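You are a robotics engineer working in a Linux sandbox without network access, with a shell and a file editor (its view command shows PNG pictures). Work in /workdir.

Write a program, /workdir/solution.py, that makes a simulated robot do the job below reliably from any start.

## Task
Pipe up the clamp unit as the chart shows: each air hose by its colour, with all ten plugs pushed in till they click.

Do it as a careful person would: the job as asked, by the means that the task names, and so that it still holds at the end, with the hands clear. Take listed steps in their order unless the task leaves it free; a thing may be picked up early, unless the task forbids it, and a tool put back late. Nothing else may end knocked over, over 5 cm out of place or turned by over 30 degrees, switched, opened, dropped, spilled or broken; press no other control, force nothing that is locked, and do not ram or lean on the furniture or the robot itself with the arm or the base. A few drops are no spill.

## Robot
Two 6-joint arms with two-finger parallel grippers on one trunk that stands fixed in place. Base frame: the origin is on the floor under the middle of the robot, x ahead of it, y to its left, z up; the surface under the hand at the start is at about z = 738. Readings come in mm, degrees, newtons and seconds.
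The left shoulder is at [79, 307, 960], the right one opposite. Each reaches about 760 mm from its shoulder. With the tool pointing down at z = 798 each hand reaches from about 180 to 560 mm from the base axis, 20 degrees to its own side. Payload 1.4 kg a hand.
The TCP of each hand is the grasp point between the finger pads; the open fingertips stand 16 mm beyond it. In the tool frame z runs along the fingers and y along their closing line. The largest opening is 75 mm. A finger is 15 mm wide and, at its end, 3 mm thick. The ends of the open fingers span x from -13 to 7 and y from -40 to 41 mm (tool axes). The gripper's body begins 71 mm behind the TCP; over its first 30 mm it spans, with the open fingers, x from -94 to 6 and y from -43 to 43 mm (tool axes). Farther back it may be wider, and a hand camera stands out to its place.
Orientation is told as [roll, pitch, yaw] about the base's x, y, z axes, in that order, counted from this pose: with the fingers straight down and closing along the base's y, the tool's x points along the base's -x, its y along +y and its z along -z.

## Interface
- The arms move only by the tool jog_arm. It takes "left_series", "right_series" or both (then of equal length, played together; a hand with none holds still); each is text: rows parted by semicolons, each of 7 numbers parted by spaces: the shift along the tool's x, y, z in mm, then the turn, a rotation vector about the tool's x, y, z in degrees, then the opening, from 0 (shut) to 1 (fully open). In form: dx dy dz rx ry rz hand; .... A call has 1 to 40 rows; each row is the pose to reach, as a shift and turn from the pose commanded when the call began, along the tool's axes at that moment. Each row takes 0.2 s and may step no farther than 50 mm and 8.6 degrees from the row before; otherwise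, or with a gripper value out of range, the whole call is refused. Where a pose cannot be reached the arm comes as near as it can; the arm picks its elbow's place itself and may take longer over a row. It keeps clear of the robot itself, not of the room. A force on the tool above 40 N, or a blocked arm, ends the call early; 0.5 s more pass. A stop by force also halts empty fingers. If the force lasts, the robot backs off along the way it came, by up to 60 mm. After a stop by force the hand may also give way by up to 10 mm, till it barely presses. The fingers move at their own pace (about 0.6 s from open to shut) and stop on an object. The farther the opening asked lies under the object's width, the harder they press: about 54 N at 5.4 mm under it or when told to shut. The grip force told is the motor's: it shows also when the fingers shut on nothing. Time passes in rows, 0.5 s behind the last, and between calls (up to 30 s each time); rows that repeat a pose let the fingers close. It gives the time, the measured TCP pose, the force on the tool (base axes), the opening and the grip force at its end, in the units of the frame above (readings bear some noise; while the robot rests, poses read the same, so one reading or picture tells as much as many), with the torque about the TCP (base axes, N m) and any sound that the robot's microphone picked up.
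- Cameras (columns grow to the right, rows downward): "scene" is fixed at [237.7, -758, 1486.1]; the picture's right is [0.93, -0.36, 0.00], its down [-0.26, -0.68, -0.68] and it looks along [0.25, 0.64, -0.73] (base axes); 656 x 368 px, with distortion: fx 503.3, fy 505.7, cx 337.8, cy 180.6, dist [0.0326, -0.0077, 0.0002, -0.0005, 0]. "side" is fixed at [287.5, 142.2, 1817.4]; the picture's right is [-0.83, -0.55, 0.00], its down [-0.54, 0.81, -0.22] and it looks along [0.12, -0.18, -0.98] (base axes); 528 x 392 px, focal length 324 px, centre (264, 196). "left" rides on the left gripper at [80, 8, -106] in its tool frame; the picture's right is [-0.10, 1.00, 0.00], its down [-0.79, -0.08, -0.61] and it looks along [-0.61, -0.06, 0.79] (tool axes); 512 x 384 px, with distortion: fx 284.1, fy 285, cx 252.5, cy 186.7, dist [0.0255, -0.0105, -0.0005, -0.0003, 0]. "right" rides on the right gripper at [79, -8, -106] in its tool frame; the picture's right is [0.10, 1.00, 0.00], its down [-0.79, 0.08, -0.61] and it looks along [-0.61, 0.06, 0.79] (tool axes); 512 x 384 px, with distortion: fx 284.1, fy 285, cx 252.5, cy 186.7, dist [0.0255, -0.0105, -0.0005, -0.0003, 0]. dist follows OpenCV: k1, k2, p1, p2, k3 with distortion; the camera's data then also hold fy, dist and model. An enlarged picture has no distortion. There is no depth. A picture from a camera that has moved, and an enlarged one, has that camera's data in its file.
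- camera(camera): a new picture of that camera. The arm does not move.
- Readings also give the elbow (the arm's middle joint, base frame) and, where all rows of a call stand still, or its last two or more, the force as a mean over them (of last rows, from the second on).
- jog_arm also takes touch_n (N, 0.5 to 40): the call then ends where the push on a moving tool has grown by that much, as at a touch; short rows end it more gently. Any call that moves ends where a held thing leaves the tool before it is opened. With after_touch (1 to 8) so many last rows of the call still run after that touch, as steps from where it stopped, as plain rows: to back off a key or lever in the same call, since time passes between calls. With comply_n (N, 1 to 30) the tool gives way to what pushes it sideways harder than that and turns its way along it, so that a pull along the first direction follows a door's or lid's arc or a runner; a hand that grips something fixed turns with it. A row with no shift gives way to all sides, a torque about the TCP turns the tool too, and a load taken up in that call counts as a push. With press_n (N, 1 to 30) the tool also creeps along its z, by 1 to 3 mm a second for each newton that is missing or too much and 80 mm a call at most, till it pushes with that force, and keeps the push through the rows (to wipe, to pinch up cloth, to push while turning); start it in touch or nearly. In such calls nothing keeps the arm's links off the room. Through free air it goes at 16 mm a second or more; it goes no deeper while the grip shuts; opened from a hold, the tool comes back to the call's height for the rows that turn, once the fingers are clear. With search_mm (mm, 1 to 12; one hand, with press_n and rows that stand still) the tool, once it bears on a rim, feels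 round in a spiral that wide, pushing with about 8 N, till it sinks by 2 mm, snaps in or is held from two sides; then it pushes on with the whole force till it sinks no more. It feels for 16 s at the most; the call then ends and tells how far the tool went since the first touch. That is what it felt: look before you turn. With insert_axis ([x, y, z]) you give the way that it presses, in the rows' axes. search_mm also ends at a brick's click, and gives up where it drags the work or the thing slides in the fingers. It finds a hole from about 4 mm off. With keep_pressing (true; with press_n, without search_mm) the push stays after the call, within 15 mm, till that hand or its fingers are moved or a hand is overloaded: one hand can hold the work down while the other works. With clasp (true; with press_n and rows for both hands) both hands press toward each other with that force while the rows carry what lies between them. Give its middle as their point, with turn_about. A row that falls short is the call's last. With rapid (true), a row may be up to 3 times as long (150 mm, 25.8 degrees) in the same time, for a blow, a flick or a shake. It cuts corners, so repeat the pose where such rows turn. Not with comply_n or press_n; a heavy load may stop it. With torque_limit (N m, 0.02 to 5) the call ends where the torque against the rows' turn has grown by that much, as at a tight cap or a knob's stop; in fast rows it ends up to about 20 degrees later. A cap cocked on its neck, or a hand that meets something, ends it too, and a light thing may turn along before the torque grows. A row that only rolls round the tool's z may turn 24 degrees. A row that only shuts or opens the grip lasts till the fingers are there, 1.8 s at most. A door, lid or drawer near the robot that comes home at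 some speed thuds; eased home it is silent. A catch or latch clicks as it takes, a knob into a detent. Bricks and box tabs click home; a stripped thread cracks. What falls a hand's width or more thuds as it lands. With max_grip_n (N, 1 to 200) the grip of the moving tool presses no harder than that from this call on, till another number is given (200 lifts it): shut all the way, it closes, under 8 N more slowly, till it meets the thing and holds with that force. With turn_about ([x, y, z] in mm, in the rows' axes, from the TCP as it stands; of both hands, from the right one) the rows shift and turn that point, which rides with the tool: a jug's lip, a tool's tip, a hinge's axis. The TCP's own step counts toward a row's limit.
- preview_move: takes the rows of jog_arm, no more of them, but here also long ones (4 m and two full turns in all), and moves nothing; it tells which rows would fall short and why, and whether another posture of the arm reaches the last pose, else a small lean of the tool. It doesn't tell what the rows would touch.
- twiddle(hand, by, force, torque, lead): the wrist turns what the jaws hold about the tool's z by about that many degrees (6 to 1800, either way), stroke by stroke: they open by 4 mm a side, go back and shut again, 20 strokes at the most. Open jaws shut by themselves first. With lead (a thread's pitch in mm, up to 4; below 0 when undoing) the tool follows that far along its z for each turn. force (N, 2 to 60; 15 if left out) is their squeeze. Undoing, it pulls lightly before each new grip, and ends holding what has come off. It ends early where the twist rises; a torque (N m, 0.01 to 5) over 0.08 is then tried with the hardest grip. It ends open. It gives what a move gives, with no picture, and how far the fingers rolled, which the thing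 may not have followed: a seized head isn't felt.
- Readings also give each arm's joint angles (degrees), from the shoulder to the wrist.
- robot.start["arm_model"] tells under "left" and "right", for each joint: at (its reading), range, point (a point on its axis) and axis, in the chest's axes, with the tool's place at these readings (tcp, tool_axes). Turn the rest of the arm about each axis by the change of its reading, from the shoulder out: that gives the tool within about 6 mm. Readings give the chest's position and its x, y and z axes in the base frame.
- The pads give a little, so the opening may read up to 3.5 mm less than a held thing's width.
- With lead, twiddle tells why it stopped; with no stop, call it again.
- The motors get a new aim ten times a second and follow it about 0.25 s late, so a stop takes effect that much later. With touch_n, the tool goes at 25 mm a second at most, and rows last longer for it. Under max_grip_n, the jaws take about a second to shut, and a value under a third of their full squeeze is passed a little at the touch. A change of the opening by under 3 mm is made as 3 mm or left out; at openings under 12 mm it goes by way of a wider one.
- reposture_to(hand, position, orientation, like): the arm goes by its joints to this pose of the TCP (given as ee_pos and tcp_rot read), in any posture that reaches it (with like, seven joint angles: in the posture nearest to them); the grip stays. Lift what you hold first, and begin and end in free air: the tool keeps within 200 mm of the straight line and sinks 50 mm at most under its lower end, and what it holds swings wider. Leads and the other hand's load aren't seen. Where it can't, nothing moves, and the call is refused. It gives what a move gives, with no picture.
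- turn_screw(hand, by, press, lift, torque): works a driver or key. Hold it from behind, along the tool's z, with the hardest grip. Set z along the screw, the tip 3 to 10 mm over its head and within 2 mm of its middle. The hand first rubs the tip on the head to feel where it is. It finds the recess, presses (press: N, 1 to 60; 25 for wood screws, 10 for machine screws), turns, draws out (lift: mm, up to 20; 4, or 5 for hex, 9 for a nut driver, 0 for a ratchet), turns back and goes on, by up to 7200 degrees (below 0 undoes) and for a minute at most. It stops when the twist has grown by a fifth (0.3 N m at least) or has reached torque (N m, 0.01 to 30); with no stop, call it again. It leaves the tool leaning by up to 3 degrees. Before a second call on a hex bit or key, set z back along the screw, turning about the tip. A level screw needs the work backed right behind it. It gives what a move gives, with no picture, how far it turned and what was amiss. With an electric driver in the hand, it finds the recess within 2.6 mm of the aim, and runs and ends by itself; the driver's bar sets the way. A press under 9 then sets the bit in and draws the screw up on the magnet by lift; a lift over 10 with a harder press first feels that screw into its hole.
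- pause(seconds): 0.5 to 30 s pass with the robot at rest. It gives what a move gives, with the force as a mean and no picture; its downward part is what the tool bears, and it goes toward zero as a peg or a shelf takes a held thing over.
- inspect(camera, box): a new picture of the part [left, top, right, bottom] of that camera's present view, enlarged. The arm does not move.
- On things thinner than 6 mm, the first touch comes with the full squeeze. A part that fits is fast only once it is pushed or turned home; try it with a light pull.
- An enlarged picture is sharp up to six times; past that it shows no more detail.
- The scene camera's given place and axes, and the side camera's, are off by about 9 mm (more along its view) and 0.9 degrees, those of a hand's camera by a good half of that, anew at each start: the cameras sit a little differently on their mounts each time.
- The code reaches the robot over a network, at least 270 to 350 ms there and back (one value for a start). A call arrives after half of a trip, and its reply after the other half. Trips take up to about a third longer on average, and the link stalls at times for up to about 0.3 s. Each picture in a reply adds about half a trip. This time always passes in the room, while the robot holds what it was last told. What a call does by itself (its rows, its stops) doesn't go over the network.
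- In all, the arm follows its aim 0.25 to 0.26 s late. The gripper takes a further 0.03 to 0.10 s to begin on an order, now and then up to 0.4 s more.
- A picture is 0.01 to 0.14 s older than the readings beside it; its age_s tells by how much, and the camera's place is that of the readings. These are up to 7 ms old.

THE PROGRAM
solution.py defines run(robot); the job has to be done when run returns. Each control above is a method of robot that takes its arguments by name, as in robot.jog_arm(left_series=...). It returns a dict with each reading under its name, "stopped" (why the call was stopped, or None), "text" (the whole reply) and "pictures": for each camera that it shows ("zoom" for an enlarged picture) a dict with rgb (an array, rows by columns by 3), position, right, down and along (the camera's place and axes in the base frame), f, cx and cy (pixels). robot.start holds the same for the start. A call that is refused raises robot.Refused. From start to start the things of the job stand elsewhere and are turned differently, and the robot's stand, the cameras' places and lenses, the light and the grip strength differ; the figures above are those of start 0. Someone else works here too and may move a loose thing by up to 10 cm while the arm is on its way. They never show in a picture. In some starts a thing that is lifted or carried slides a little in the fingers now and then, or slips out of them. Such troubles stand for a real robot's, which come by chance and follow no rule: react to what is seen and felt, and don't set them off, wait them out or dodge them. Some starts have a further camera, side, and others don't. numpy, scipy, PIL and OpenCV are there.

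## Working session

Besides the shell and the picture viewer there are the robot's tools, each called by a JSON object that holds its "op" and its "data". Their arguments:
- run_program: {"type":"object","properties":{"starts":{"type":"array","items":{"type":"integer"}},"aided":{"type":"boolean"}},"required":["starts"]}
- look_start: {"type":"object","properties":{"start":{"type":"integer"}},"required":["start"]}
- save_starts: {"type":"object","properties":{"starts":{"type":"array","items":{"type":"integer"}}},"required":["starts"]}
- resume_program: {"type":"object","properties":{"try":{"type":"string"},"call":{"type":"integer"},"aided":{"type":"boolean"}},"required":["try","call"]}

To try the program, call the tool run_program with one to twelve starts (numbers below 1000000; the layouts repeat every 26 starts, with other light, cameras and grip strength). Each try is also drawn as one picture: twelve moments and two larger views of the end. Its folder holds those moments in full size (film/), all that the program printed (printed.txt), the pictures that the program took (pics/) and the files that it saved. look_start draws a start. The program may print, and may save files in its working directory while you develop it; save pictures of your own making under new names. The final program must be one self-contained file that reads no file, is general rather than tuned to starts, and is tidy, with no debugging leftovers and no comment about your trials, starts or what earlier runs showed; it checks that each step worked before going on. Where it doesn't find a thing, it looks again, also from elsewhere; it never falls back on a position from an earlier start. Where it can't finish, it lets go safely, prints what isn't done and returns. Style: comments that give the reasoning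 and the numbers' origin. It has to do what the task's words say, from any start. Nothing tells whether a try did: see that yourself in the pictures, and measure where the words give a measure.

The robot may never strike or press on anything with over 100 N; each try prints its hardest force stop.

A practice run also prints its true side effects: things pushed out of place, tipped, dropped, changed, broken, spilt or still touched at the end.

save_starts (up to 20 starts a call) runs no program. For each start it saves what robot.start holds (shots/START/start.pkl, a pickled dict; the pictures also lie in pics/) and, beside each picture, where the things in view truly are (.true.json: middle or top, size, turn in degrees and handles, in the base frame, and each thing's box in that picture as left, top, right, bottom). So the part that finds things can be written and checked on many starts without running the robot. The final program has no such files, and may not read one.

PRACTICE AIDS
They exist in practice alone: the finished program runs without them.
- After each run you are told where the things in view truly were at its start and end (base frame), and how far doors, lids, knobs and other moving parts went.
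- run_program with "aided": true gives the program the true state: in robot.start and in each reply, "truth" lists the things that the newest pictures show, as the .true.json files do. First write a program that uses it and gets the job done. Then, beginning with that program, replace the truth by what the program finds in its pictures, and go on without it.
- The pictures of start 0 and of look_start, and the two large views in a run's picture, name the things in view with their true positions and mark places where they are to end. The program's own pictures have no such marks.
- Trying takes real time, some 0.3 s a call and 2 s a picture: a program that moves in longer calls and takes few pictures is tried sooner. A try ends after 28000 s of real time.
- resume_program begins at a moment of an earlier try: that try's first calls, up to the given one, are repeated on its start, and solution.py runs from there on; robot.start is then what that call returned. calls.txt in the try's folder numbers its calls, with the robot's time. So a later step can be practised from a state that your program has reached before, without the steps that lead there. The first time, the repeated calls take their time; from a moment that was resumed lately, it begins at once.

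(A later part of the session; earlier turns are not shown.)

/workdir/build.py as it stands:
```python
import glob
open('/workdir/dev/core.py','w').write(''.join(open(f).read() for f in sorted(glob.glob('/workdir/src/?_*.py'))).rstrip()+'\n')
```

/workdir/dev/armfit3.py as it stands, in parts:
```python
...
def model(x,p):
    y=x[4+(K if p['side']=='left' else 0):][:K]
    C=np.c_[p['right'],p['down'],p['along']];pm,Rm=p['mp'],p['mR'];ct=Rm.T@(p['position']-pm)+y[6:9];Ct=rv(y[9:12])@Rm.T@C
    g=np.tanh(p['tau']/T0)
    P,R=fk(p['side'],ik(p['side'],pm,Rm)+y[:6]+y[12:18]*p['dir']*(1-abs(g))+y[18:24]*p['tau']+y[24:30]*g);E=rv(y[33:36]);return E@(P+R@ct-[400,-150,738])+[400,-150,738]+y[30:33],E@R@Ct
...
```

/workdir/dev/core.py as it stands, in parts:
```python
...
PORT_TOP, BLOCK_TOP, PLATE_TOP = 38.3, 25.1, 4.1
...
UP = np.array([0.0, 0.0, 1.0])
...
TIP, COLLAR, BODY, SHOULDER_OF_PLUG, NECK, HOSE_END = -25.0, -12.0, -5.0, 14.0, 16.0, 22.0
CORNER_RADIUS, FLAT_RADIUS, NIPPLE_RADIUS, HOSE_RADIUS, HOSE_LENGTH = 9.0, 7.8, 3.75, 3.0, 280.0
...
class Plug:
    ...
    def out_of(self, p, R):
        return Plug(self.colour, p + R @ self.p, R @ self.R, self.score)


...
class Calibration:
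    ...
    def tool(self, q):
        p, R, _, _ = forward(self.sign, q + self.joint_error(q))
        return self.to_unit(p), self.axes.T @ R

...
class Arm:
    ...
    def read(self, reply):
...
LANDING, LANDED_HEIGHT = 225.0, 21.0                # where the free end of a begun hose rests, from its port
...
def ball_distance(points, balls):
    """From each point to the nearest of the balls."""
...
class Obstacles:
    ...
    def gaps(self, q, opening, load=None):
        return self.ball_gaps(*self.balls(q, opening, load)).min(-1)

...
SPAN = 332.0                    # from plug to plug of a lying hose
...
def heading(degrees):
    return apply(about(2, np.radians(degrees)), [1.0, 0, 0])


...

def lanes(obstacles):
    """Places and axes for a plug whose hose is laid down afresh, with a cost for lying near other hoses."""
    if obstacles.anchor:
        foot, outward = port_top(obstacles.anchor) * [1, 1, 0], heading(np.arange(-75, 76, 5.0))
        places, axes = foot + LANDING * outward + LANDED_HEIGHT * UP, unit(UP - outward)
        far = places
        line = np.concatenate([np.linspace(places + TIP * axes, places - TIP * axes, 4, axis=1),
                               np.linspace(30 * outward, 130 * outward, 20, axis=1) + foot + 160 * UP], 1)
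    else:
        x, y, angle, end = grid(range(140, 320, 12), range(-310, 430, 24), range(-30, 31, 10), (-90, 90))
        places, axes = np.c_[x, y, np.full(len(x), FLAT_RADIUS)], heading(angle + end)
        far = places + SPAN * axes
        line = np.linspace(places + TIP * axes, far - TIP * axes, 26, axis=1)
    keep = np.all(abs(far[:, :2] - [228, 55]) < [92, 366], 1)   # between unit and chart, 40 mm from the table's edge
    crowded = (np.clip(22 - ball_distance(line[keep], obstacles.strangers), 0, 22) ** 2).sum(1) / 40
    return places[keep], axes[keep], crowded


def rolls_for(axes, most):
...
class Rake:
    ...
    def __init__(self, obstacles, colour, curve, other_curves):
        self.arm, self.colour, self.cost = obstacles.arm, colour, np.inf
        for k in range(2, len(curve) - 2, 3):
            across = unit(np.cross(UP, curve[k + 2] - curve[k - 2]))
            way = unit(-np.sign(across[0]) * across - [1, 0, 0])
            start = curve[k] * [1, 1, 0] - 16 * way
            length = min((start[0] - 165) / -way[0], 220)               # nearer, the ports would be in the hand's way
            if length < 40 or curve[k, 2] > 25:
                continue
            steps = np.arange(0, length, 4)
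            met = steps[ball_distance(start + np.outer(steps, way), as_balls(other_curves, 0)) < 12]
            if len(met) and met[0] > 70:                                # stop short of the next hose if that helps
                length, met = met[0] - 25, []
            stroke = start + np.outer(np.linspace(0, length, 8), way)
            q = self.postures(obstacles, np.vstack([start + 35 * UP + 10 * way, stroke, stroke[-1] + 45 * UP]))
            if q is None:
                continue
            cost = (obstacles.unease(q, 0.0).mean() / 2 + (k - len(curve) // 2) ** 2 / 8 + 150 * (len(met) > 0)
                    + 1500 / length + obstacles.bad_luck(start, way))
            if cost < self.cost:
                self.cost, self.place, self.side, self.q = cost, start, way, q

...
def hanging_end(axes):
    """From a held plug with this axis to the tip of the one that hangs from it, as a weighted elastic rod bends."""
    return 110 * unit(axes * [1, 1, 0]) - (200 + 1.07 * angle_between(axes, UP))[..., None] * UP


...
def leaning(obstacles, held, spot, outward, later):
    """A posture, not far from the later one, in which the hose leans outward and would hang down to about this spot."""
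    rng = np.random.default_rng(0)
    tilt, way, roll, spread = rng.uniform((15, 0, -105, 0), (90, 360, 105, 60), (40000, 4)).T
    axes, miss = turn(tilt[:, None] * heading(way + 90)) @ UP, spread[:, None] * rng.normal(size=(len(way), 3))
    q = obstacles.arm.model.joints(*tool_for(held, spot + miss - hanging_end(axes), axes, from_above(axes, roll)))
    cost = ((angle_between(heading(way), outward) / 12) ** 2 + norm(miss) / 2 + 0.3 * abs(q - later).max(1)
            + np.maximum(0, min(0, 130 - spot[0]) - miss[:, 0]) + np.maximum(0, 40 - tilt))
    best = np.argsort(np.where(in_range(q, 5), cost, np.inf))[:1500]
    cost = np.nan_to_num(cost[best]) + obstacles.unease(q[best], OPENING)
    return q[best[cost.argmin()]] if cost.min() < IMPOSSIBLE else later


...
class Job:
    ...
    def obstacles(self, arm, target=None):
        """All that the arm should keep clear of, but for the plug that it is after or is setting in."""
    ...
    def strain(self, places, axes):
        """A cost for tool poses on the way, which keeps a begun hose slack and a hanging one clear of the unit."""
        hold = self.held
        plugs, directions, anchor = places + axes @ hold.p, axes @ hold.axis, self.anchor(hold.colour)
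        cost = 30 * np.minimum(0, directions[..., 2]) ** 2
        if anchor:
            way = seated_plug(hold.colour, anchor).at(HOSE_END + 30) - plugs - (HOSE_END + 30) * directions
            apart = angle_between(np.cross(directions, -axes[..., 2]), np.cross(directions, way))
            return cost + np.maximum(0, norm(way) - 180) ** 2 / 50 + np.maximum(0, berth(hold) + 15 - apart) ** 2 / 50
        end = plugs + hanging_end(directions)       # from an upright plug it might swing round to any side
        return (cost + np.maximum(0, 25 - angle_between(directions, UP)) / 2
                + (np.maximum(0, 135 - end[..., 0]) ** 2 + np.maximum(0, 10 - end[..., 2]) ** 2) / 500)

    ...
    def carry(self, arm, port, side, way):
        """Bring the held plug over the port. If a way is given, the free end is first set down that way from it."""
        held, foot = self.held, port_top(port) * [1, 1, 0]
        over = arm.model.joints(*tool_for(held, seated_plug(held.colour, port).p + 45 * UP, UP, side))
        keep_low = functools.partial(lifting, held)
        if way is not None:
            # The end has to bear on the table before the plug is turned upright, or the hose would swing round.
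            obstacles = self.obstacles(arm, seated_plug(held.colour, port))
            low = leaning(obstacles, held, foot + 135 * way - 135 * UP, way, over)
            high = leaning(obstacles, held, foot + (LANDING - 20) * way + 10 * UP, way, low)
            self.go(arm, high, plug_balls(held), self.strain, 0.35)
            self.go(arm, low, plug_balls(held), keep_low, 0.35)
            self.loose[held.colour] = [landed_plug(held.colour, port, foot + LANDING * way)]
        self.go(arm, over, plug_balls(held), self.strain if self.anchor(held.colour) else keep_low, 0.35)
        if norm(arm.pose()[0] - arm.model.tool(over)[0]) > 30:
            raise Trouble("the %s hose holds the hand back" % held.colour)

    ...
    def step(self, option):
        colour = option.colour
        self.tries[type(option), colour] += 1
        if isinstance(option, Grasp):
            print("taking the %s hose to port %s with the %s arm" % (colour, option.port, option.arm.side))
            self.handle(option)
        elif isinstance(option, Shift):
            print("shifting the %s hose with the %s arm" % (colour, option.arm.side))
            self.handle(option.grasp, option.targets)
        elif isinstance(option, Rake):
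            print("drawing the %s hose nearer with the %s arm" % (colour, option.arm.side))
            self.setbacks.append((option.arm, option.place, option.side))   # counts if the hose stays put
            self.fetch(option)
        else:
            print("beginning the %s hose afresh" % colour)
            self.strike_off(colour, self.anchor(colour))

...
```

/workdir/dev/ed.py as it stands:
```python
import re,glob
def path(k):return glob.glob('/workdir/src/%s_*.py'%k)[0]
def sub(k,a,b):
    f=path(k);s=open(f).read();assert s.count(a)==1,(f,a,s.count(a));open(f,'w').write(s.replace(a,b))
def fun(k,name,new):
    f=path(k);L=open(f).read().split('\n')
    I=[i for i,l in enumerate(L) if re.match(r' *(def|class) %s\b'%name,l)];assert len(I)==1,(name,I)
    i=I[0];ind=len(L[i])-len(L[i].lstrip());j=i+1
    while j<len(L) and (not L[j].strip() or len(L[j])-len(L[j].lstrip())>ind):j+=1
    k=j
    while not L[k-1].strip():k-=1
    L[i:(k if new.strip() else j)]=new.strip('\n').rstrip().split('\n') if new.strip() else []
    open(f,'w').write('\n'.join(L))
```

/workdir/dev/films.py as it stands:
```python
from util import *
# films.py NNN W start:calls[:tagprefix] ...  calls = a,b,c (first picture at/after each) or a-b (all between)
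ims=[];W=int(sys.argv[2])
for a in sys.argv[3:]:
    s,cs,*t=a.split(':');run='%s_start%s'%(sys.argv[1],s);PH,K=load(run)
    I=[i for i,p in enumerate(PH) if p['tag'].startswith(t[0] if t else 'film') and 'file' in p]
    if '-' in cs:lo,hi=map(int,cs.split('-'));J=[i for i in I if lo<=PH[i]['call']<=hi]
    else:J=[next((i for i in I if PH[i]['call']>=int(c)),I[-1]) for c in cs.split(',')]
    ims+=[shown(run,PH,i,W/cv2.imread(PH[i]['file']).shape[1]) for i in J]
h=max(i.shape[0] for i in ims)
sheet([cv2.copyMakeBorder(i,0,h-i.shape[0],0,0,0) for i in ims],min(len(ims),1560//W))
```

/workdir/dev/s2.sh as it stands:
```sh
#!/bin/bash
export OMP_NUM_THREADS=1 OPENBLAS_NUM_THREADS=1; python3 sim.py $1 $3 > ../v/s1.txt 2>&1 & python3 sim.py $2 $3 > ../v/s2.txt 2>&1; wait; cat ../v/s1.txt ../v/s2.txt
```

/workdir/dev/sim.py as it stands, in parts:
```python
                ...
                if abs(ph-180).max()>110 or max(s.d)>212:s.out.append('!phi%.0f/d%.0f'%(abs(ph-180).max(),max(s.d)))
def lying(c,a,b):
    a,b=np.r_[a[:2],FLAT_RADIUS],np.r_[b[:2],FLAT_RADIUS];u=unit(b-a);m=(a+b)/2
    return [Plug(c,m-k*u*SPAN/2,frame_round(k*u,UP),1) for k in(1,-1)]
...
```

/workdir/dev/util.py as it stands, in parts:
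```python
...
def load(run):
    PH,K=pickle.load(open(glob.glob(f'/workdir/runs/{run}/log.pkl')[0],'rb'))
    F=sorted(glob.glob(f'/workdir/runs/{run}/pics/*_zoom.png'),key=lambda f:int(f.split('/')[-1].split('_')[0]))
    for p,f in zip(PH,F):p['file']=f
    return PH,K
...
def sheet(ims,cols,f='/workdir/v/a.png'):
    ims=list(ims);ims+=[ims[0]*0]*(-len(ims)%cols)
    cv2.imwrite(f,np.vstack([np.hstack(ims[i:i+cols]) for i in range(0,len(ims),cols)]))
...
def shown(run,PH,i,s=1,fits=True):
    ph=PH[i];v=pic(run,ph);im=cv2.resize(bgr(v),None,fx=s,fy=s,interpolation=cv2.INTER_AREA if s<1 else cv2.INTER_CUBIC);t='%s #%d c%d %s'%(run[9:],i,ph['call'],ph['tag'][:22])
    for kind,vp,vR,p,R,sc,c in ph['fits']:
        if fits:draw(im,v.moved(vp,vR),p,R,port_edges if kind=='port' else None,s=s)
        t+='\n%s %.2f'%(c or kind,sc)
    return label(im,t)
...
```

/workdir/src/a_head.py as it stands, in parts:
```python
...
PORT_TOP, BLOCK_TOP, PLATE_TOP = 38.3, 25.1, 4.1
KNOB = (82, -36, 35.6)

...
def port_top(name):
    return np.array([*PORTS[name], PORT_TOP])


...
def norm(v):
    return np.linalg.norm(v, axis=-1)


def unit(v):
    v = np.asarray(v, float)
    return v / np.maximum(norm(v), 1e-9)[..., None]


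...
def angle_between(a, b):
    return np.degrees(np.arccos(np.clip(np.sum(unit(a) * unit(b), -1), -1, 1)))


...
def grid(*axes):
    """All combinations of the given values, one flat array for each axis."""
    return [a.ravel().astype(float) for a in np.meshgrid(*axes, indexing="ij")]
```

```bash
cd /workdir/dev; cat > e.py <<'E'
from ed import *
fun('g','lanes','''
def lanes(obstacles):
    """Places and axes for a plug whose hose is laid down afresh, with a cost for lying near other things."""
    if obstacles.anchor:
        foot, outward = port_top(obstacles.anchor) * [1, 1, 0], heading(np.arange(-110, 111, 5.0))
        places, axes = foot + LANDING * outward + LANDED_HEIGHT * UP, unit(UP - outward)
        line = np.concatenate([np.linspace(places + TIP * axes, places - TIP * axes, 4, axis=1),
                               np.linspace(30 * outward, 130 * outward, 20, axis=1) + foot + 160 * UP], 1)
        keep = (abs(places[:, 1]) < 330) & ((places[:, 0] > UNIT_EDGE) | (abs(foot[1]) > 90) & (foot[0] == 0))
    else:
        x, y, angle, end = grid(range(140, 320, 12), range(-310, 430, 24), range(-30, 31, 10), (-90, 90))
        places, axes = np.c_[x, y, np.full(len(x), FLAT_RADIUS)], heading(angle + end)
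        line = np.linspace(places + TIP * axes, places + (SPAN - TIP) * axes, 26, axis=1)
        keep = np.all(abs((places + SPAN * axes)[:, :2] - [228, 55]) < [92, 366], 1)    # between unit and chart
    costs = (np.clip(22 - ball_distance(line[keep], obstacles.strangers), 0, 22) ** 2).sum(1) / 40
    # To get beside the unit, the hanging end has to pass over it, and it might catch in an arch.
    return places[keep], axes[keep], costs + (places[keep, 0] < UNIT_EDGE) * (80 + len(obstacles.arches))
''')
sub('a','KNOB = (','UNIT_EDGE = 135.0               # the x beyond which a plug is well clear of the unit\nKNOB = (')
sub('g','np.maximum(0, min(0, 130 - spot[0]) - miss[:, 0])','np.maximum(0, UNIT_EDGE - spot[0] - miss[:, 0]) * (outward[0] > 0.6)')
sub('h','''        return (cost + np.maximum(0, 25 - angle_between(directions, UP)) / 2
                + (np.maximum(0, 135 - end[..., 0]) ** 2 + np.maximum(0, 10 - end[..., 2]) ** 2) / 500)''',
'''        over = np.maximum(0, UNIT_EDGE - end[..., 0])
        return (cost + np.maximum(0, 25 - angle_between(directions, UP)) / 2
                + (over ** 2 + np.maximum(0, 10 + np.minimum(over, 70) - end[..., 2]) ** 2) / 500)''')
sub('h','''            high = leaning(obstacles, held, foot + (LANDING - 20) * way + 10 * UP, way, low)
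''','''            height = 10 + PORT_TOP * (foot[0] + LANDING * way[0] < UNIT_EDGE)
            high = leaning(obstacles, held, foot + (LANDING - 20) * way + height * UP, way, low)
''')
sub('g','''        for k in range(2, len(curve) - 2, 3):
            across''','''        for k, share in itertools.product(range(2, len(curve) - 2, 3), (1, 0.55)):
            across''')
sub('g','length = min((start[0] - 165) / -way[0], 220)               #','length = share * min((start[0] - 165) / -way[0], 220)       #')
sub('g','''            if q is None:
                continue
''','''            if q is None or obstacles.gaps(q, 0.0)[2].min() < 15:       # the camera would hook into an arch
                continue
''')
E
python3 e.py; cd ..; python3 build.py; cd dev; python3 - <<'E'
s=open('sim.py').read()
s=s.replace("def lying(c,a,b):","""_lean=core.leaning
def lean(ob,held,spot,way,later):
    q=_lean(ob,held,spot,way,later);w=held.out_of(*ob.arm.model.tool(q));e=w.p+hanging_end(w.axis)-spot
    if norm(e)>45 or abs(az(way))>60:ob.arm.job.out.append('(aim%.0f miss%s lean%.0f/%.0f)'%(az(way),e.astype(int),az(w.axis),angle_between(w.axis,UP)))
    return q
core.leaning=lean
def lying(c,a,b):""")
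open('sim.py','w').write(s)
E
./s2.sh 38407,505,599 574,537,38320
```

```text
38407 n=10 [423 455 370 449 327] 29+59s | gre Rake:l 38 | gre Shift:l 74 | gre>4:l 58 (aim-100 miss[ 0  0 -1] lean-77/20) (aim-100 miss[-49 146 -13] lean-88/20) s48 @-91 | gre>FB:r 7 s-152 | yel>3:l 46 s176 @26 | yel>FA:l 18 s72 !phi122/d194 | blu Shift:l 6 | blu>1:l 4 s158 @53 | blu>CA:l 2 s54 | bla Shift:l 22 | bla>P:l 4 s170 @12 | bla>OT:l 4 s44 | red Shift:l 13 | red>2:l 4 s170 @76 | red Shift:l 9 @52 | red>CB:l 6 s44
505 n=10 [739 772 710 666 750] 31+62s | blu>1:l 38 s158 @54 | blu>CA:l 4 s28 | yel Rake:l 28 | yel>FA:r 161 (aim70 miss[ 1  0 -2] lean87/40) (aim70 miss[ 1 -2  2] lean82/42) s-142 @76 | yel>3:r 7 s72 | gre Rake:l 23 | gre Shift:l 143 | gre>4:r 109 (aim-90 miss[0 0 0] lean-97/39) (aim-90 miss[0 0 0] lean-119/52) s162 @-94 | gre>FB:r 7 s-162 | bla Shift:r 55 | bla>P:l 29 s152 @35 | bla>OT:l 4 s42 | red Shift:r 155 | red>2:l 4 (aim45 miss[60 10 21] lean48/53) s164 @55 | red>CB:l 6 s26
599 n=10 [333 346 298 301 336] 25+41s | yel>3:r 49 (aim-50 miss[49 -5  8] lean-44/37) s158 @-67 | yel>FA:r 45 s-96 | gre>4:r 29 s172 @27 | gre>FB:r 20 s-106 | blu Shift:r 14 | blu>1:r 5 s162 @-25 | blu>CA:r 99 s-66 !phi128/d190 | red>2:r 6 s170 @-8 | red>CB:r 7 s-52 | bla>P:r 4 s170 @14 | bla>OT:r 8 s-48
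574 n=10 [352 383 342 431 301] 30+59s | blu>1:l 13 s150 @26 | blu>CA:l 2 s50 | red Shift:l 7 | red>2:l 4 s170 @56 | red>CB:l 4 s38 | gre Shift:l 146 | gre>4:l 42 (aim-100 miss[0 0 0] lean-101/15) (aim-100 miss[-49 146 -13] lean-88/20) s42 @-86 | gre>FB:r 7 s-158 | yel Shift:l 18 | yel>3:l 15 s172 @-4 | yel>FA:l 10 s62 !phi112/d194 | bla Shift:l 7 | bla>P:l 4 s170 @37 | bla>OT:l 3 s36
537 n=10 [458 471 383 466 341] 28+56s | gre Rake:l 32 | gre Shift:l 75 | gre>4:l 63 (aim-95 miss[0 0 0] lean-92/19) (aim-95 miss[-49 146 -13] lean-88/20) s146 @-65 | gre Shift:r 344 @-115 | gre>FB:r 4 s-154 | yel>3:l 41 s178 @11 | yel>FA:l 21 s72 !phi122/d197 | blu Shift:l 6 | blu>1:l 4 s162 @37 | blu>CA:l 4 s58 | bla Shift:l 31 | bla>P:l 4 s172 @40 | bla>OT:l 1 s46 | red Shift:l 13 | red>2:l 4 s170 @29 | red>CB:l 4 s44
38320 n=10 [1783 1418 1378 2613 1194] 27+49s | gre Shift:r 33 | gre>4:l 4 (aim-50 miss[63 -7 -4] lean-57/15) (aim-50 miss[ 19 117 -17] lean-62/22) s50 @-77 | gre Shift:r 151 @-38 | gre>FB:r 138 s-126 | yel>3:l 28 s62 @-58 | yel Shift:r 30 @55 | yel>FA:l 12 s68 !phi118/d191 | bla Shift:r 23 | bla>P:l 9 s80 @-26 | bla>OT:l 12 s48 | red Shift:r 22 | red>2:l 9 (aim-50 miss[53 62  6] lean-52/37) s64 @-46 | red>CB:l 13 s48 | blu>1:l 4 s86 @-28 | blu>CA:l 12 s64
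```

```bash
cd /workdir/dev; for s in "323 green 520" "406 black 540" "320 green 60"; do set -- $s; echo "== $1"; awk -v n=$3 '$1>=n' ../runs/038_start$1/trace.txt | grep " survey $2\| carried\| lay \|## [stb]\|choose" | sed 's/  */ /g; s/## //; s/ hose with the//; s/op [0-9]* \[[^]]*\]//' | cut -d' ' -f1,3- | cut -c1-130 | head -34; done
```

```text
== 323
522 choose cost 63/63  [ 10. 77. 44. 44. 120. -105.] [ 298. -141. 8.] sl 62 h 3 {}
522 taking the green hose to port 4 with the right arm
550 carried 4 side -114 aim 0
613 survey green []
614 beginning the green hose afresh
649 survey green ['p[ 0. -92. 50.3] tilt 0 az -180 s1.00', 'p[186.2 -83.1 24.9] tilt 27 az 8 s0.66']
650 choose cost 113/113  [ 35. 20. 158. -31. 146. 65.] [ 0. -92. 50.] sl 62 h 3 {}
650 taking the green hose to port 4 with the right arm
676 carried 4 side -112 aim 0
714 survey green ['p[129.5 40.4 25.7] tilt 27 az 45 s0.63']
715 beginning the green hose afresh
717 survey green ['p[ 0. -92. 50.3] tilt 0 az -180 s1.00', 'p[129.5 40.4 25.8] tilt 27 az 45 s0.63']
718 choose cost 113/113  [ 35. 20. 158. -31. 146. 65.] [ 0. -92. 50.] sl 62 h 3 {}
718 taking the green hose to port 4 with the right arm
747 carried 4 side -112 aim 0
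779 survey green ['p[102. 52.2 65.8] tilt 29 az 51 s0.63']
780 beginning the green hose afresh
782 survey green ['p[ 0. -92. 50.3] tilt 0 az -180 s1.00', 'p[102. 52.2 65.8] tilt 29 az 51 s0.63']
783 choose cost 113/113  [ 35. 20. 158. -31. 146. 65.] [ 0. -92. 50.] sl 62 h 3 {}
783 taking the green hose to port 4 with the right arm
811 carried 4 side -112 aim 0
859 survey green ['p[ 112.7 -287.1 19.7] tilt 49 az -53 s0.80']
860 choose cost 39/20  [-38. 40. 144. -49. 31. -93.] [ 113. -287. 20.] sl 75 h 35 {}
860 shifting the green right arm
875 lay p[ 144.6 -264.3 30. ] tilt 45 az -50 s0.00
882 survey green ['p[ 92.6 -294.8 18. ] tilt 51 az -59 s0.65']
883 choose cost 44/44  [ -27. 33. 117. 20. 69. -109.] [ 93. -295. 18.] sl 58 h 2 {}
883 taking the green hose to port FEED B with the right arm
898 carried FEED B side -142 False
== 406
545 choose cost 4/4  [-25. 54. 89. 55. 116. -52.] [165. 111. 8.] sl 58 h 2 {}
545 taking the black hose to port P with the left arm
567 carried P side -170 aim 20
620 survey black ['p[114.3 -64.7 8.1] tilt 88 az -65 s0.55']
621 choose cost 51/10  [-15. 48. 87. 44. 86. -22.] [114. -65. 8.] sl -90 h 4 {}
621 shifting the black left arm
628 the black plug is not seen where it was
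658 survey black ['p[110.9 -65.4 8.5] tilt 87 az -61 s0.54']
659 beginning the black hose afresh
690 survey black ['p[ 0. 0. 50.3] tilt 0 az -180 s1.00', 'p[111. -65.7 8.5] tilt 88 az -62 s0.53']
691 choose cost 163/163  [ -29. 41. 105. 70. 46. -104.] [ 0. 0. 50.] sl 50 h 2 {}
691 taking the black hose to port P with the left arm
710 the fingers do not hold the black plug: they are 21.3 mm apart
726 survey black ['p[-2.8 -1.4 49.4] tilt 6 az 22 s1.00', 'p[191.4 143.4 9.3] tilt 89 az 29 s0.74']
727 choose cost 171/171  [ -26. 28. 118. 54. 50. -107.] [-3. -1. 49.] sl 50 h 2 {}
727 taking the black hose to port P with the left arm
746 the fingers do not hold the black plug: they are 21.0 mm apart
752 survey black ['p[-2.5 -1.3 50.1] tilt 4 az 11 s1.00', 'p[183.9 155.4 9. ] tilt 87 az 33 s0.72']
753 choose cost 202/202  [ 20. 7. 160. -13. 144. 60.] [-3. -1. 50.] sl 54 h 3 {}
753 taking the black hose to port P with the left arm
786 carried P side -156 aim 20
826 survey black ['p[ 176.7 -141.5 7.8] tilt 90 az -23 s0.85']
827 choose cost 43/3  [-16. 71. 41. 64. 87. 18.] [ 177. -141. 8.] sl -90 h 4 {}
827 shifting the black left arm
840 lay p[172.3 144.6 26.9] tilt 45 az 40 s0.68
877 survey black ['p[114.5 -63.3 8.5] tilt 93 az -66 s0.53']
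878 beginning the black hose afresh
909 survey black ['p[ 0. 0. 50.3] tilt 0 az -180 s1.00', 'p[114.5 -63.3 8.5] tilt 93 az -66 s0.50']
910 choose cost 202/202  [ 17. 4. 159. -11. 139. 58.] [ 0. 0. 50.] sl 54 h 3 {}
910 taking the black hose to port P with the left arm
931 carried P side -158 aim 20
989 survey black ['p[109.8 -73.3 14.6] tilt 89 az -65 s0.53']
990 choose cost 85/42  [-21. 59. 69. 65. 65. -46.] [110. -73. 15.] sl -90 h 4 {}
990 shifting the black left arm
== 320
 105 survey green ['p[ 254.2 -147.8 10.1] tilt 90 az -87 s0.85', 'p[240. 173.8 9.3] tilt 90 az 93 s0.69']
 105 choose cost 33/3  [ -1. 40. 105. 32. 88. -81.] [ 254. -148. 8.] sl 90 h 35 {}
 105 shifting the green right arm
 190 lay p[139.9 121.9 11.8] tilt 90 az -120 s0.76
102 survey green ['p[139.4 120.8 10.7] tilt 86 az -121 s0.86', 'p[334.8 374.6 9.5] tilt 90 az 47 s0.80']
103 choose cost 10/10  [37. 64. 69. 41. 58. 85.] [139. 121. 8.] sl 58 h 2 {'blue': ['green']}
103 taking the green hose to port 4 with the left arm
130 carried 4 side 48 aim -50
171 survey green ['p[ 116.2 -300.9 18.7] tilt 54 az -49 s0.87']
172 choose cost 162/3  [-56. 60. 82. 70. 71. 5.] [ 116. -301. 19.] sl -90 h 4 {}
172 shifting the green right arm
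187 lay p[ 117.7 -298.2 15. ] tilt 59 az -50 s0.67
203 survey green ['p[ 115.6 -299.6 19.5] tilt 52 az -49 s0.92']
204 choose cost 155/5  [-56. 61. 80. 73. 70. 5.] [ 116. -300. 19.] sl -90 h 4 {}
204 shifting the green right arm
217 lay p[ 144.6 -264.4 26.9] tilt 45 az -50 s0.66
232 survey green ['p[ 144.4 -271.8 19.5] tilt 50 az -35 s0.88']
233 choose cost 109/9  [-47. 49. 94. 56. 73. 6.] [ 144. -272. 19.] sl -72 h 4 {}
233 shifting the green right arm
248 lay p[ 211.4 -169. 25. ] tilt 45 az -20 s0.57
264 survey green ['p[ 195. -202.2 18.9] tilt 51 az -6 s0.93']
265 beginning the green hose afresh
276 survey green ['p[ 0. -92. 50.3] tilt 0 az -180 s1.00', 'p[ 194.9 -201.8 18.8] tilt 51 az -6 s0.95']
277 choose cost 200/200  [ 66. 68. 50. 35. 35. -63.] [ 0. -92. 50.] sl 58 h 2 {}
277 taking the green hose to port 4 with the left arm
305 carried 4 side 50 aim -50
340 survey green ['p[ 155.8 -175.7 14.3] tilt 61 az 25 s0.83']
341 choose cost 120/8  [ 70. 80. 45. -9. 70. -66.] [ 156. -176. 14.] sl 90 h 35 {}
341 shifting the green left arm
357 lay p[ 224.1 -111.6 30. ] tilt 45 az -5 s0.00
376 survey green ['p[ 180.7 -247.8 13.8] tilt 67 az -22 s0.93']
377 choose cost 99/10  [-16. 45. 102. 42. 116. 10.] [ 181. -248. 14.] sl -72 h 4 {}
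377 shifting the green right arm
392 lay p[ 211.4 -169. 25. ] tilt 45 az -20 s0.58
```

```bash
cd /workdir/dev; python3 films.py 038 390 323:545-614 323:714,779 406:560-621 406:826,877 406:615:measure
```

```text
(no output)
```

View /workdir/v/a.png

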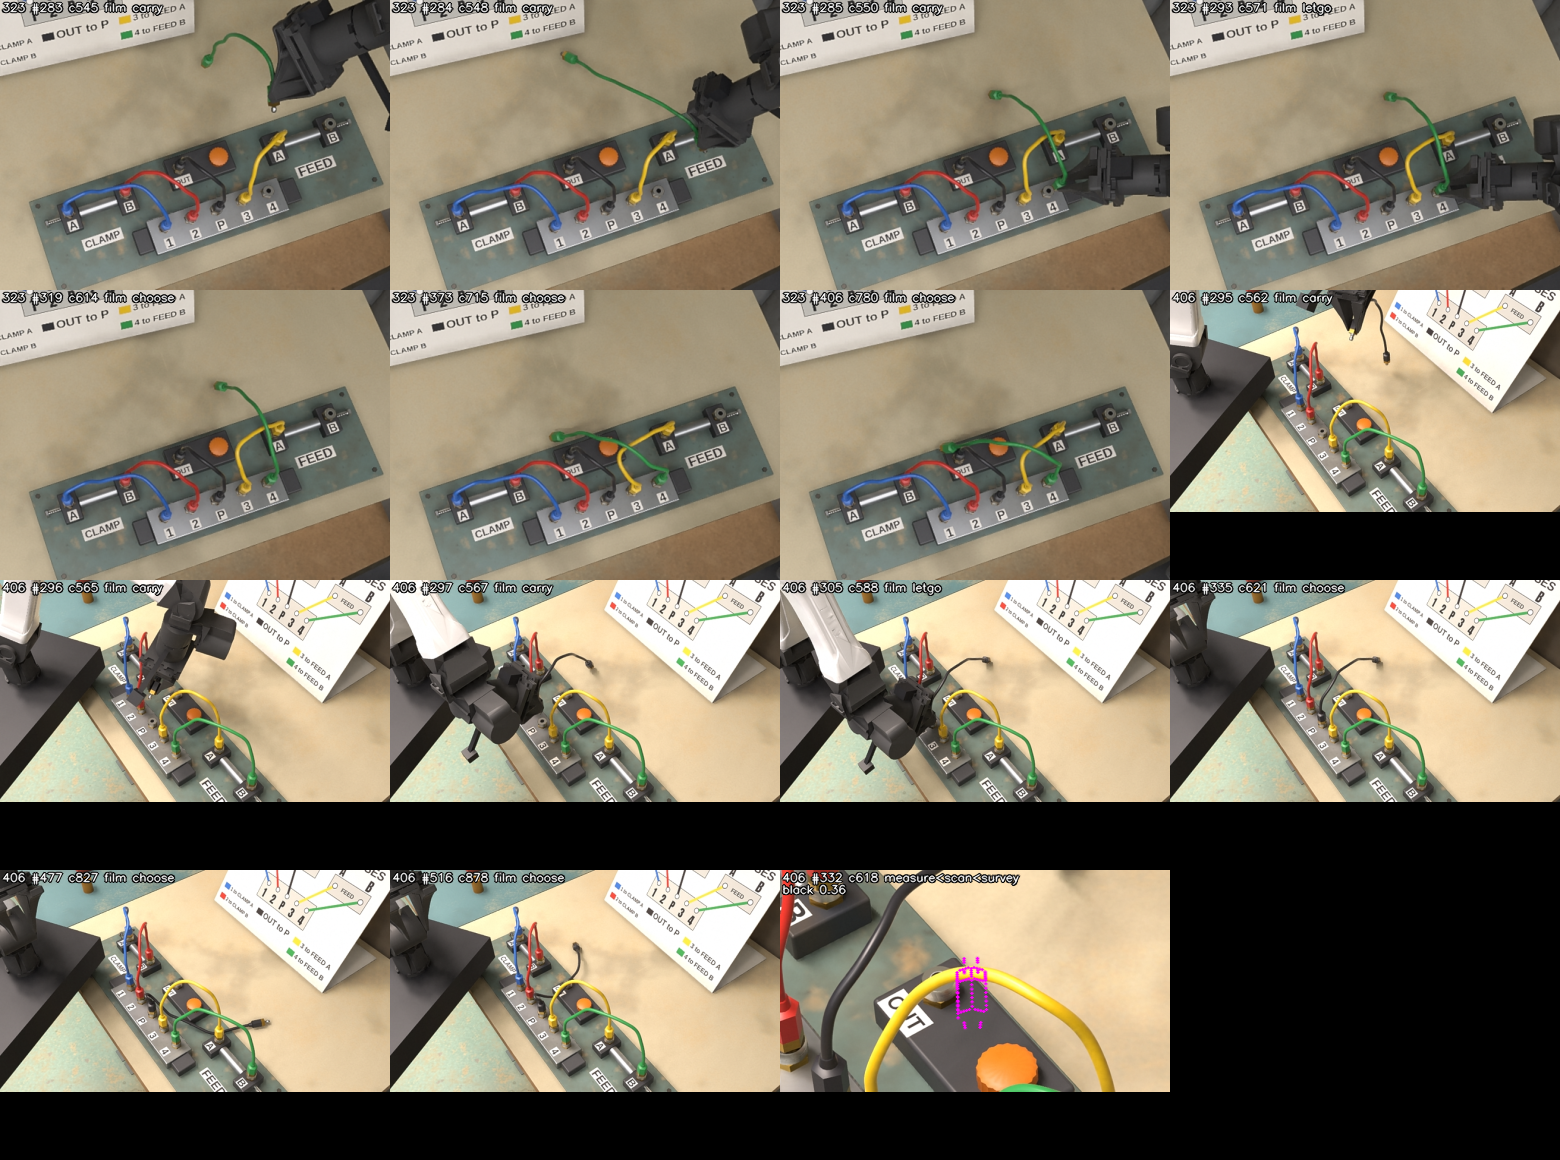

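```bash
cd /workdir/dev; sed -n 1,280p ../src/d_plug.py; python3 - <<'E'
from util import *
ims=[]
for r,lo,hi,c in(('038_start323',572,613,'green'),('038_start406',589,620,'black')):
    PH,K=load(r);I=[i for i,p in enumerate(PH) if lo<=p['call']<=hi and not p['tag'].startswith('film')]
    if c=='green':I=I[:3]+I[-13:]
    else:I=I[:14]
    ims+=[cv2.resize(shown(r,PH,i,.5),(260,190)) for i in I]
sheet(ims,6)
E
```

```text
# ---------------------------------------------------------------------------
# Plugs in pictures. A plug's frame has its origin in the middle of the hexagon,
# where the fingers take it, z towards the hose and x through one of the corners.
# ---------------------------------------------------------------------------
TIP, COLLAR, BODY, SHOULDER_OF_PLUG, NECK, HOSE_END = -25.0, -12.0, -5.0, 14.0, 16.0, 22.0
CORNER_RADIUS, FLAT_RADIUS, NIPPLE_RADIUS, HOSE_RADIUS, HOSE_LENGTH = 9.0, 7.8, 3.75, 3.0, 280.0
# Hue, its tolerance and the least saturation. The table has brass's hue, but a saturation under 0.5.
PAINTS = {"red": (2, 20, 0.40), "brass": (45, 19, 0.48), "yellow": (46, 17, 0.55),
          "green": (120, 35, 0.28), "blue": (221, 24, 0.22)}


class Plug:
    def __init__(self, colour, p, R, score=0.0):
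        self.colour, self.p, self.R, self.score = colour, p, R, score

    @property
    def axis(self):
        return self.R[:, 2]

    def at(self, z):
        return self.p + np.multiply.outer(z, self.axis)

    def into(self, p, R):
        """The same plug told in the frame with this origin and these axes."""
        return Plug(self.colour, (self.p - p) @ R, R.T @ self.R, self.score)

    def out_of(self, p, R):
        return Plug(self.colour, p + R @ self.p, R @ self.R, self.score)


def frame_round(axis, towards):
    """Axes with the given z, and x as near to the other direction as can be."""
    z = unit(axis)
    y = unit(np.cross(z, towards))
    return np.stack([np.cross(y, z), y, np.broadcast_to(z, y.shape)], -1)


def tint(view, colour):
    """For each pixel, from 0 to 1, how far it has this colour."""
    if colour not in view.tints:
        hue, saturation, value = cv2.split(cv2.cvtColor(blur(view.rgb, 0.6), cv2.COLOR_RGB2HSV))
        chroma = saturation * value
        if colour == "black":                               # mid grey where it mirrors a lamp
            share = np.clip((150 - value) / 65, 0, 1) * np.clip((22 - chroma) / 10, 0, 1)
        else:
            middle, tolerance, least = PAINTS[colour]
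            glare = (value > 235) & (abs(hue - 55) < 8)     # brass then turns pale lemon
            share = (np.clip((tolerance - abs((hue - middle + 180) % 360 - 180)) / 8, 0, 1)
                     * np.clip((chroma / (value + 5) + 0.3 * glare - least) / 0.11, 0, 1))
        view.tints[colour] = cv2.morphologyEx(share.astype(np.float32), cv2.MORPH_CLOSE, disc(1))
    return view.tints[colour]


def colour_match(view, colour, distance):
    """A function that tells, from 0 to 1, how well plugs at p with these axes fit the picture's colours."""
    sigma = max(0.5, 0.6 * view.f / distance)
    own, brass = tint(view, colour), tint(view, "brass")
    layers = blur(np.dstack([own, brass]), sigma)
    # Each patch: heights, offsets across, the radius it lies on, then weights for own colour and brass.
    patches = [((-3.5, 0.5, 4.5, 8.5, 12.5), (-6.8, -3, 3, 6.8), 8.3, (0.40, 0)),
               ((-10.7, -8.5, -6.3), (-6.8, -3, 0, 3, 6.8), 8.3, (0, 0.40)),
               ((18, 22, 26, 30), (-1.5, 1.5), 0, (0.20, 0)),
               ((-3, 2, 7, 12), (-10.5, 10.5), 0, (-0.15, 0)),
               ((19, 23), (-7.5, 7.5), 0, (-0.15, 0)),
               ((-11, -8.5, -6), (-10.5, 10.5), 0, (0, -0.15)),
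               ((-16,), (-7.5, 7.5), 0, (-0.05, -0.10)),
               ((-19, -23), (-2, 2), 0, (-0.05, -0.20))]
    samples = np.array([(z, across, np.sqrt(max(radius ** 2 - across ** 2, 0)), *np.divide(weights, len(zs) * len(ys)))
                        for zs, ys, radius, weights in patches for z in zs for across in ys])

    def match(p, axis):
        points = p[..., None, :] + samples[:, 2::-1] @ np.swapaxes(frame_round(axis, view.p - p), -1, -2)
        pixels = view.project(points)
        return np.einsum("...ij,ij,...i->...", lookup(layers, pixels), samples[:, 3:], view.shows(pixels))

    return match


def rough_fit(view, colour, places, axes, scatter, prior):
    """The best colour match near these guesses, by scattering new ones ever more closely round the best."""
    rng = np.random.default_rng(0)
    match = colour_match(view, colour, norm(places[0] - view.p))
    sight = unit(places[0] - view.p)
    places, axes = places[:, None], axes[:, None]
    for size, kept in ((1, 40), (0.7, 16), (0.5, 8), (0.35, 4), (0.25, 3), (0.15, 2), (0.1, 1), (0.06, 1)):
        noise = rng.normal(size=(len(axes), max(12, 400 // len(axes)), 7)) * size
        noise[:, 0] = 0
        places = places + scatter * noise[..., :3] + 2 * scatter * noise[..., 3:4] * sight
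        axes = unit(axes + 0.25 * noise[..., 4:])
        score = match(places, axes) - 0.03 * np.log1p((prior(places, axes) ** 2).sum(-1))
        rows = np.argsort(-score.max(1))[:kept]
        best = rows, score[rows].argmax(1)
        places, axes = places[best][:, None], axes[best][:, None]
    p, axis = places[0, 0], axes[0, 0]
    return Plug(colour, p, frame_round(axis, view.p - p), match(p, axis))


def hexagon_edges(eye, radius, lengthwise, rings):
    """Points on those edges of a hexagonal prism that the eye sees, each with the edge's direction."""
    angles = np.radians(np.arange(7) * 60)
    corners = radius * np.c_[np.cos(angles), np.sin(angles), np.zeros(7)]
    middles = (corners[:-1] + corners[1:]) / 2
    facing = np.sum(unit(middles) * unit(eye - middles), 1)
    near_end = [z for z in rings[:1] + rings[-1:] if np.sign(z) * unit(eye)[2] > 0.65]
    edges = []
    for k in range(6):
        if max(facing[k], facing[k - 1]) > 0:
            edges += [(corners[k] + z * UP, UP) for z in lengthwise]
        side = corners[k + 1] - corners[k]
        edges += [(corners[k] + share * side + z * UP, unit(side))
                  for z in (rings if facing[k] > 0.15 else near_end) for share in (0.2, 0.4, 0.6, 0.8)]
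    return edges


def round_edges(eye, profile):
    """The same for the two outlines of a turned part, given as heights and radii."""
    out, edges = unit(eye * [1, 1, 0]), []
    for z, radius in profile:
        cosine = min(radius / norm(eye[:2]), 1)
        edges += [(radius * (cosine * out + side * np.sqrt(1 - cosine ** 2) * np.cross(UP, out)) + z * UP, UP)
                  for side in (-1, 1)]
    return edges


def plug_edges(eye):
    lengthwise = np.r_[np.linspace(COLLAR + 1, BODY - 1, 5), np.linspace(BODY + 1.5, SHOULDER_OF_PLUG - 1.5, 7)]
    return (hexagon_edges(eye, CORNER_RADIUS, lengthwise, (COLLAR, BODY, SHOULDER_OF_PLUG))
            + round_edges(eye, [(z, NIPPLE_RADIUS) for z in (-22.3, -21, -19.7, -14.3, -13.2)])
            + round_edges(eye, [(18, 4.53), (19.5, 4.33), (21, 4.13)]))


def find_edges(view, points, directions, reach):
    """The clearest edge across each point, within reach mm: its pixel, its normal and its contrast."""
    pixels = view.project(points)
    along = unit(view.project(points + 0.1 * directions) - pixels)
    normal = along[:, ::-1] * [1, -1]
    scale = view.f / norm(points[0] - view.p)
    count = int(np.ceil(reach * scale)) + 2
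    steps = np.arange(-count - 1, count + 2)
    places = (pixels[:, None, None] + steps[:, None, None] * normal[:, None, None]
              + np.linspace(-0.5, 0.5, 5)[:, None] * scale * along[:, None, None])
    profile = lookup(view.smooth, places).mean(2)
    slope = norm(profile[:, 2:] - profile[:, :-2])
    inner = slope[:, 1:-1]
    peaks = (inner >= slope[:, :-2]) & (inner >= slope[:, 2:])
    k = (peaks * np.sqrt(inner) * np.exp(-(steps[2:-2] / count) ** 2)).argmax(1)
    before, peak, after = (slope[np.arange(len(k)), k + i] for i in range(3))
    offset = steps[2:-2][k] + np.clip(vertex(before, peak, after), -1, 1)
    contrast = peak * peaks.any(1) * view.shows(pixels, count)
    return pixels + offset[:, None] * normal, normal, contrast


def edge_fit(view, p, R, edges, prior, reaches):
    """Move a model onto the picture's edges. Gives its pose and the share of its edges that were found."""
    probes = np.vstack([np.zeros(6), 0.01 * np.eye(6)])
    probe_turns = turn(probes[:, 3:])
    for reach in reaches:
        points, directions = np.transpose(edges((view.p - p) @ R), (1, 0, 2))
        pixels, normal, contrast = find_edges(view, p + points @ R.T, directions @ R.T, reach)
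        trust = np.clip((contrast - 2) / 8, 0, 1)           # the grain alone makes edges of 2 grey levels
        tolerance = max(0.5, 0.25 * reach * view.f / norm(p - view.p))
        for widen in (3, 1.5, 1, 1):
            ps, Rs = p + probes[:, :3], probe_turns @ R
            misses = np.sum((view.project(ps[:, None] + points @ Rs.transpose(0, 2, 1)) - pixels) * normal, -1)
            weight = np.sqrt(trust) / (1 + (misses[0] / (widen * tolerance)) ** 2)
            residuals = np.c_[misses * weight / (2 * tolerance), prior(ps, Rs[..., 2]), probes / 5]
            step = np.linalg.lstsq((residuals[1:] - residuals[0]).T / 0.01, -residuals[0], rcond=None)[0]
            p, R = p + step[:3], turn(step[3:]) @ R
    return p, R, np.mean(trust / (1 + (misses[0] / tolerance) ** 2))


def fine_fit(view, guesses, prior):
    """Refine rough poses on the hexagon's edges. Colour tells little about the roll, the lean towards the
    camera and the distance, and a glaring facet draws it aside: so these are varied until the edges fit well."""
    rng, colour = np.random.default_rng(0), guesses[0].colour
    match = colour_match(view, colour, norm(guesses[0].p - view.p))

    def attempt(start, roll=0, aside=0, lean=0, slide=0, nearer=0, reaches=(2, 1.2, 0.7)):
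        sight = unit(view.p - start.p)
        across = unit(np.cross(start.axis, sight))
        p, R, found = edge_fit(view, start.at(slide) + nearer * sight + aside * across,
                               turn(lean * across) @ start.R @ turn([0, 0, roll]), plug_edges, prior, reaches)
        # Seen end on, the long edges shrink to points, which fit anywhere.
        odd = 0.01 * np.log1p((prior(p, R[:, 2]) ** 2).sum()) + 0.15 * (R[:, 2] @ sight) ** 20
        # Shadows and fingers pass for black as well, so that a black plug never matches as well as the others.
        return Plug(colour, p, R, 0.6 * found + 0.4 * match(p, R[:, 2]) - odd + 0.06 * (colour == "black"))

    fits = [attempt(guess, roll) for guess in guesses for roll in range(0, 60, 10)]
    if max(fit.score for fit in fits) < 0.7:
        fits += [attempt(guesses[0], roll, aside) for roll in (0, 20, 40) for aside in (-6, -3, 3, 6)]
    for _ in range(4):
        best = max(fits, key=lambda fit: fit.score)
        if best.score > 0.84:
            break
        fits += [attempt(start, *rng.normal(size=5) * [20, 1, 14, 1.5, 5]) for start in 6 * [best] + 3 * guesses[:1]]
    return attempt(max(fits, key=lambda fit: fit.score), reaches=(0.7, 0.5, 0.4))


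def resting(p, axis):
    """Prior of a loose plug: it mostly rests on the table or leans on the chart, and never tip upwards."""
    rise = axis[..., 2]
    flank = FLAT_RADIUS * np.sqrt(np.maximum(1 - rise ** 2, 0))
    lowest = p[..., 2] + np.minimum.reduce([TIP * rise - flank / 3, COLLAR * rise - flank, NECK * rise - flank])
    on_table = lowest / np.where(lowest > 0, 5, 1.5)
    on_chart = 3 + abs((p - [CHART_FOOT, 0, 0]) @ CHART_NORMAL) / 10
    return np.stack([np.minimum(on_table, on_chart), np.minimum(rise, 0) / 0.3], -1)


def all_directions(count):
    """Unit vectors spread evenly from straight up to a little under the level."""
    height = np.linspace(0.99, -0.25, count)
    angle = np.arange(count) * np.pi * (3 - np.sqrt(5))
    return np.c_[np.sqrt(1 - height ** 2) * np.cos(angle), np.sqrt(1 - height ** 2) * np.sin(angle), height]


def spot_plugs(view, colour, count):
    """Rough poses of what looks most like plugs of this colour: brass next to a thick blob of it."""
    def depth_inside(mask):
        return cv2.distanceTransform(mask.astype(np.uint8), cv2.DIST_L2, 5).clip(0, 1e3) * mm

    pixels = np.dstack(np.indices(view.rgb.shape[:2])[::-1])
    rays = view.ray(pixels)
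    distance = (view.p[2] - 12) / np.maximum(-rays[..., 2], 0.05)
    mm = distance / view.f
    blob = depth_inside(tint(view, colour) > 0.5)
    if colour == "yellow":                          # collar and body run together
        merit, offset = np.minimum(blob, 12) / 2 - 2, 0
    else:
        merit, offset = np.minimum(depth_inside(tint(view, "brass") > 0.4), 4) - 1, (COLLAR + BODY) / 2
        merit -= 0.4 * np.maximum(depth_inside(blob < 4.5) - 10, 0) + 0.05 * depth_inside(blob < 6).clip(0, 20) - 0.5
    merit *= np.all(abs((view.p + distance[..., None] * rays)[..., :2] - [250, 0]) < [380, 600], -1)
    for name in PORTS:                              # the ports' nuts are of brass as well
        nut = port_top(name) - 10 * UP
        merit[norm(pixels - view.project(nut)) * norm(nut - view.p) < 13 * view.f] = 0
    axes = all_directions(160)
    raised = np.maximum(0, np.arange(len(axes)) % 7 - 4) * 45.0
    plugs = []
    for _ in range(count):
        peak = np.unravel_index(merit.argmax(), merit.shape)
        if merit[peak] <= 0:
            break
        merit[norm(pixels - pixels[peak]) * mm[peak] < 14] = 0
        places = view.p + np.outer(distance[peak] - raised, rays[peak]) - offset * axes
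        plugs.append(rough_fit(view, colour, places, axes, 2.5, resting))
    return sorted(plugs, key=lambda plug: -plug.score)


def refit(view, plug, prior):
    """Find again a plug that should be within a few millimetres of the given pose."""
    rough = rough_fit(view, plug.colour, np.tile(plug.p, (30, 1)), np.tile(plug.axis, (30, 1)), 2.5, prior)
    rough.R = frame_round(rough.axis, plug.R[:, 0])
    return fine_fit(view, [rough, plug], prior)


def measure(view, colour, expected=None):
    """A loose plug in an enlarged picture: where it is expected, or else anywhere; at rest, or else in the air."""
    def afloat(p, axis):
        return resting(p, axis) * np.where(p[..., 2:] > FLAT_RADIUS, [0.06, 1], 1)

    fits = []
    if expected:
        fits.append(refit(view, expected, afloat if resting(expected.p, expected.axis)[0] > 2 else resting))
    if all(fit.score < 0.7 for fit in fits):
        fits += [fine_fit(view, [guess], resting) for guess in spot_plugs(view, colour, 2)]
    best = max(fits, key=lambda fit: fit.score, default=None)
    if best and 0.3 < best.score < 0.8:
        heights, axes = np.arange(320) % 16 * 10.0, all_directions(320)
        places = best.p + np.outer(np.minimum(heights, 0.5 * norm(view.p - best.p)), unit(view.p - best.p))
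        raised = fine_fit(view, [rough_fit(view, colour, places, axes, 2.5, afloat), best], afloat)
        return raised if raised.score > best.score + 0.06 else best
    return best


def off_line(view, plug, other):
    """How far the other plug lies from the line of sight to this one."""
    return norm(np.cross(other.p - view.p, unit(plug.p - view.p)))


def is_open(view, port):
    return any(norm(find_marks(view, 2)[0] - port_top(port)) < 1)
```

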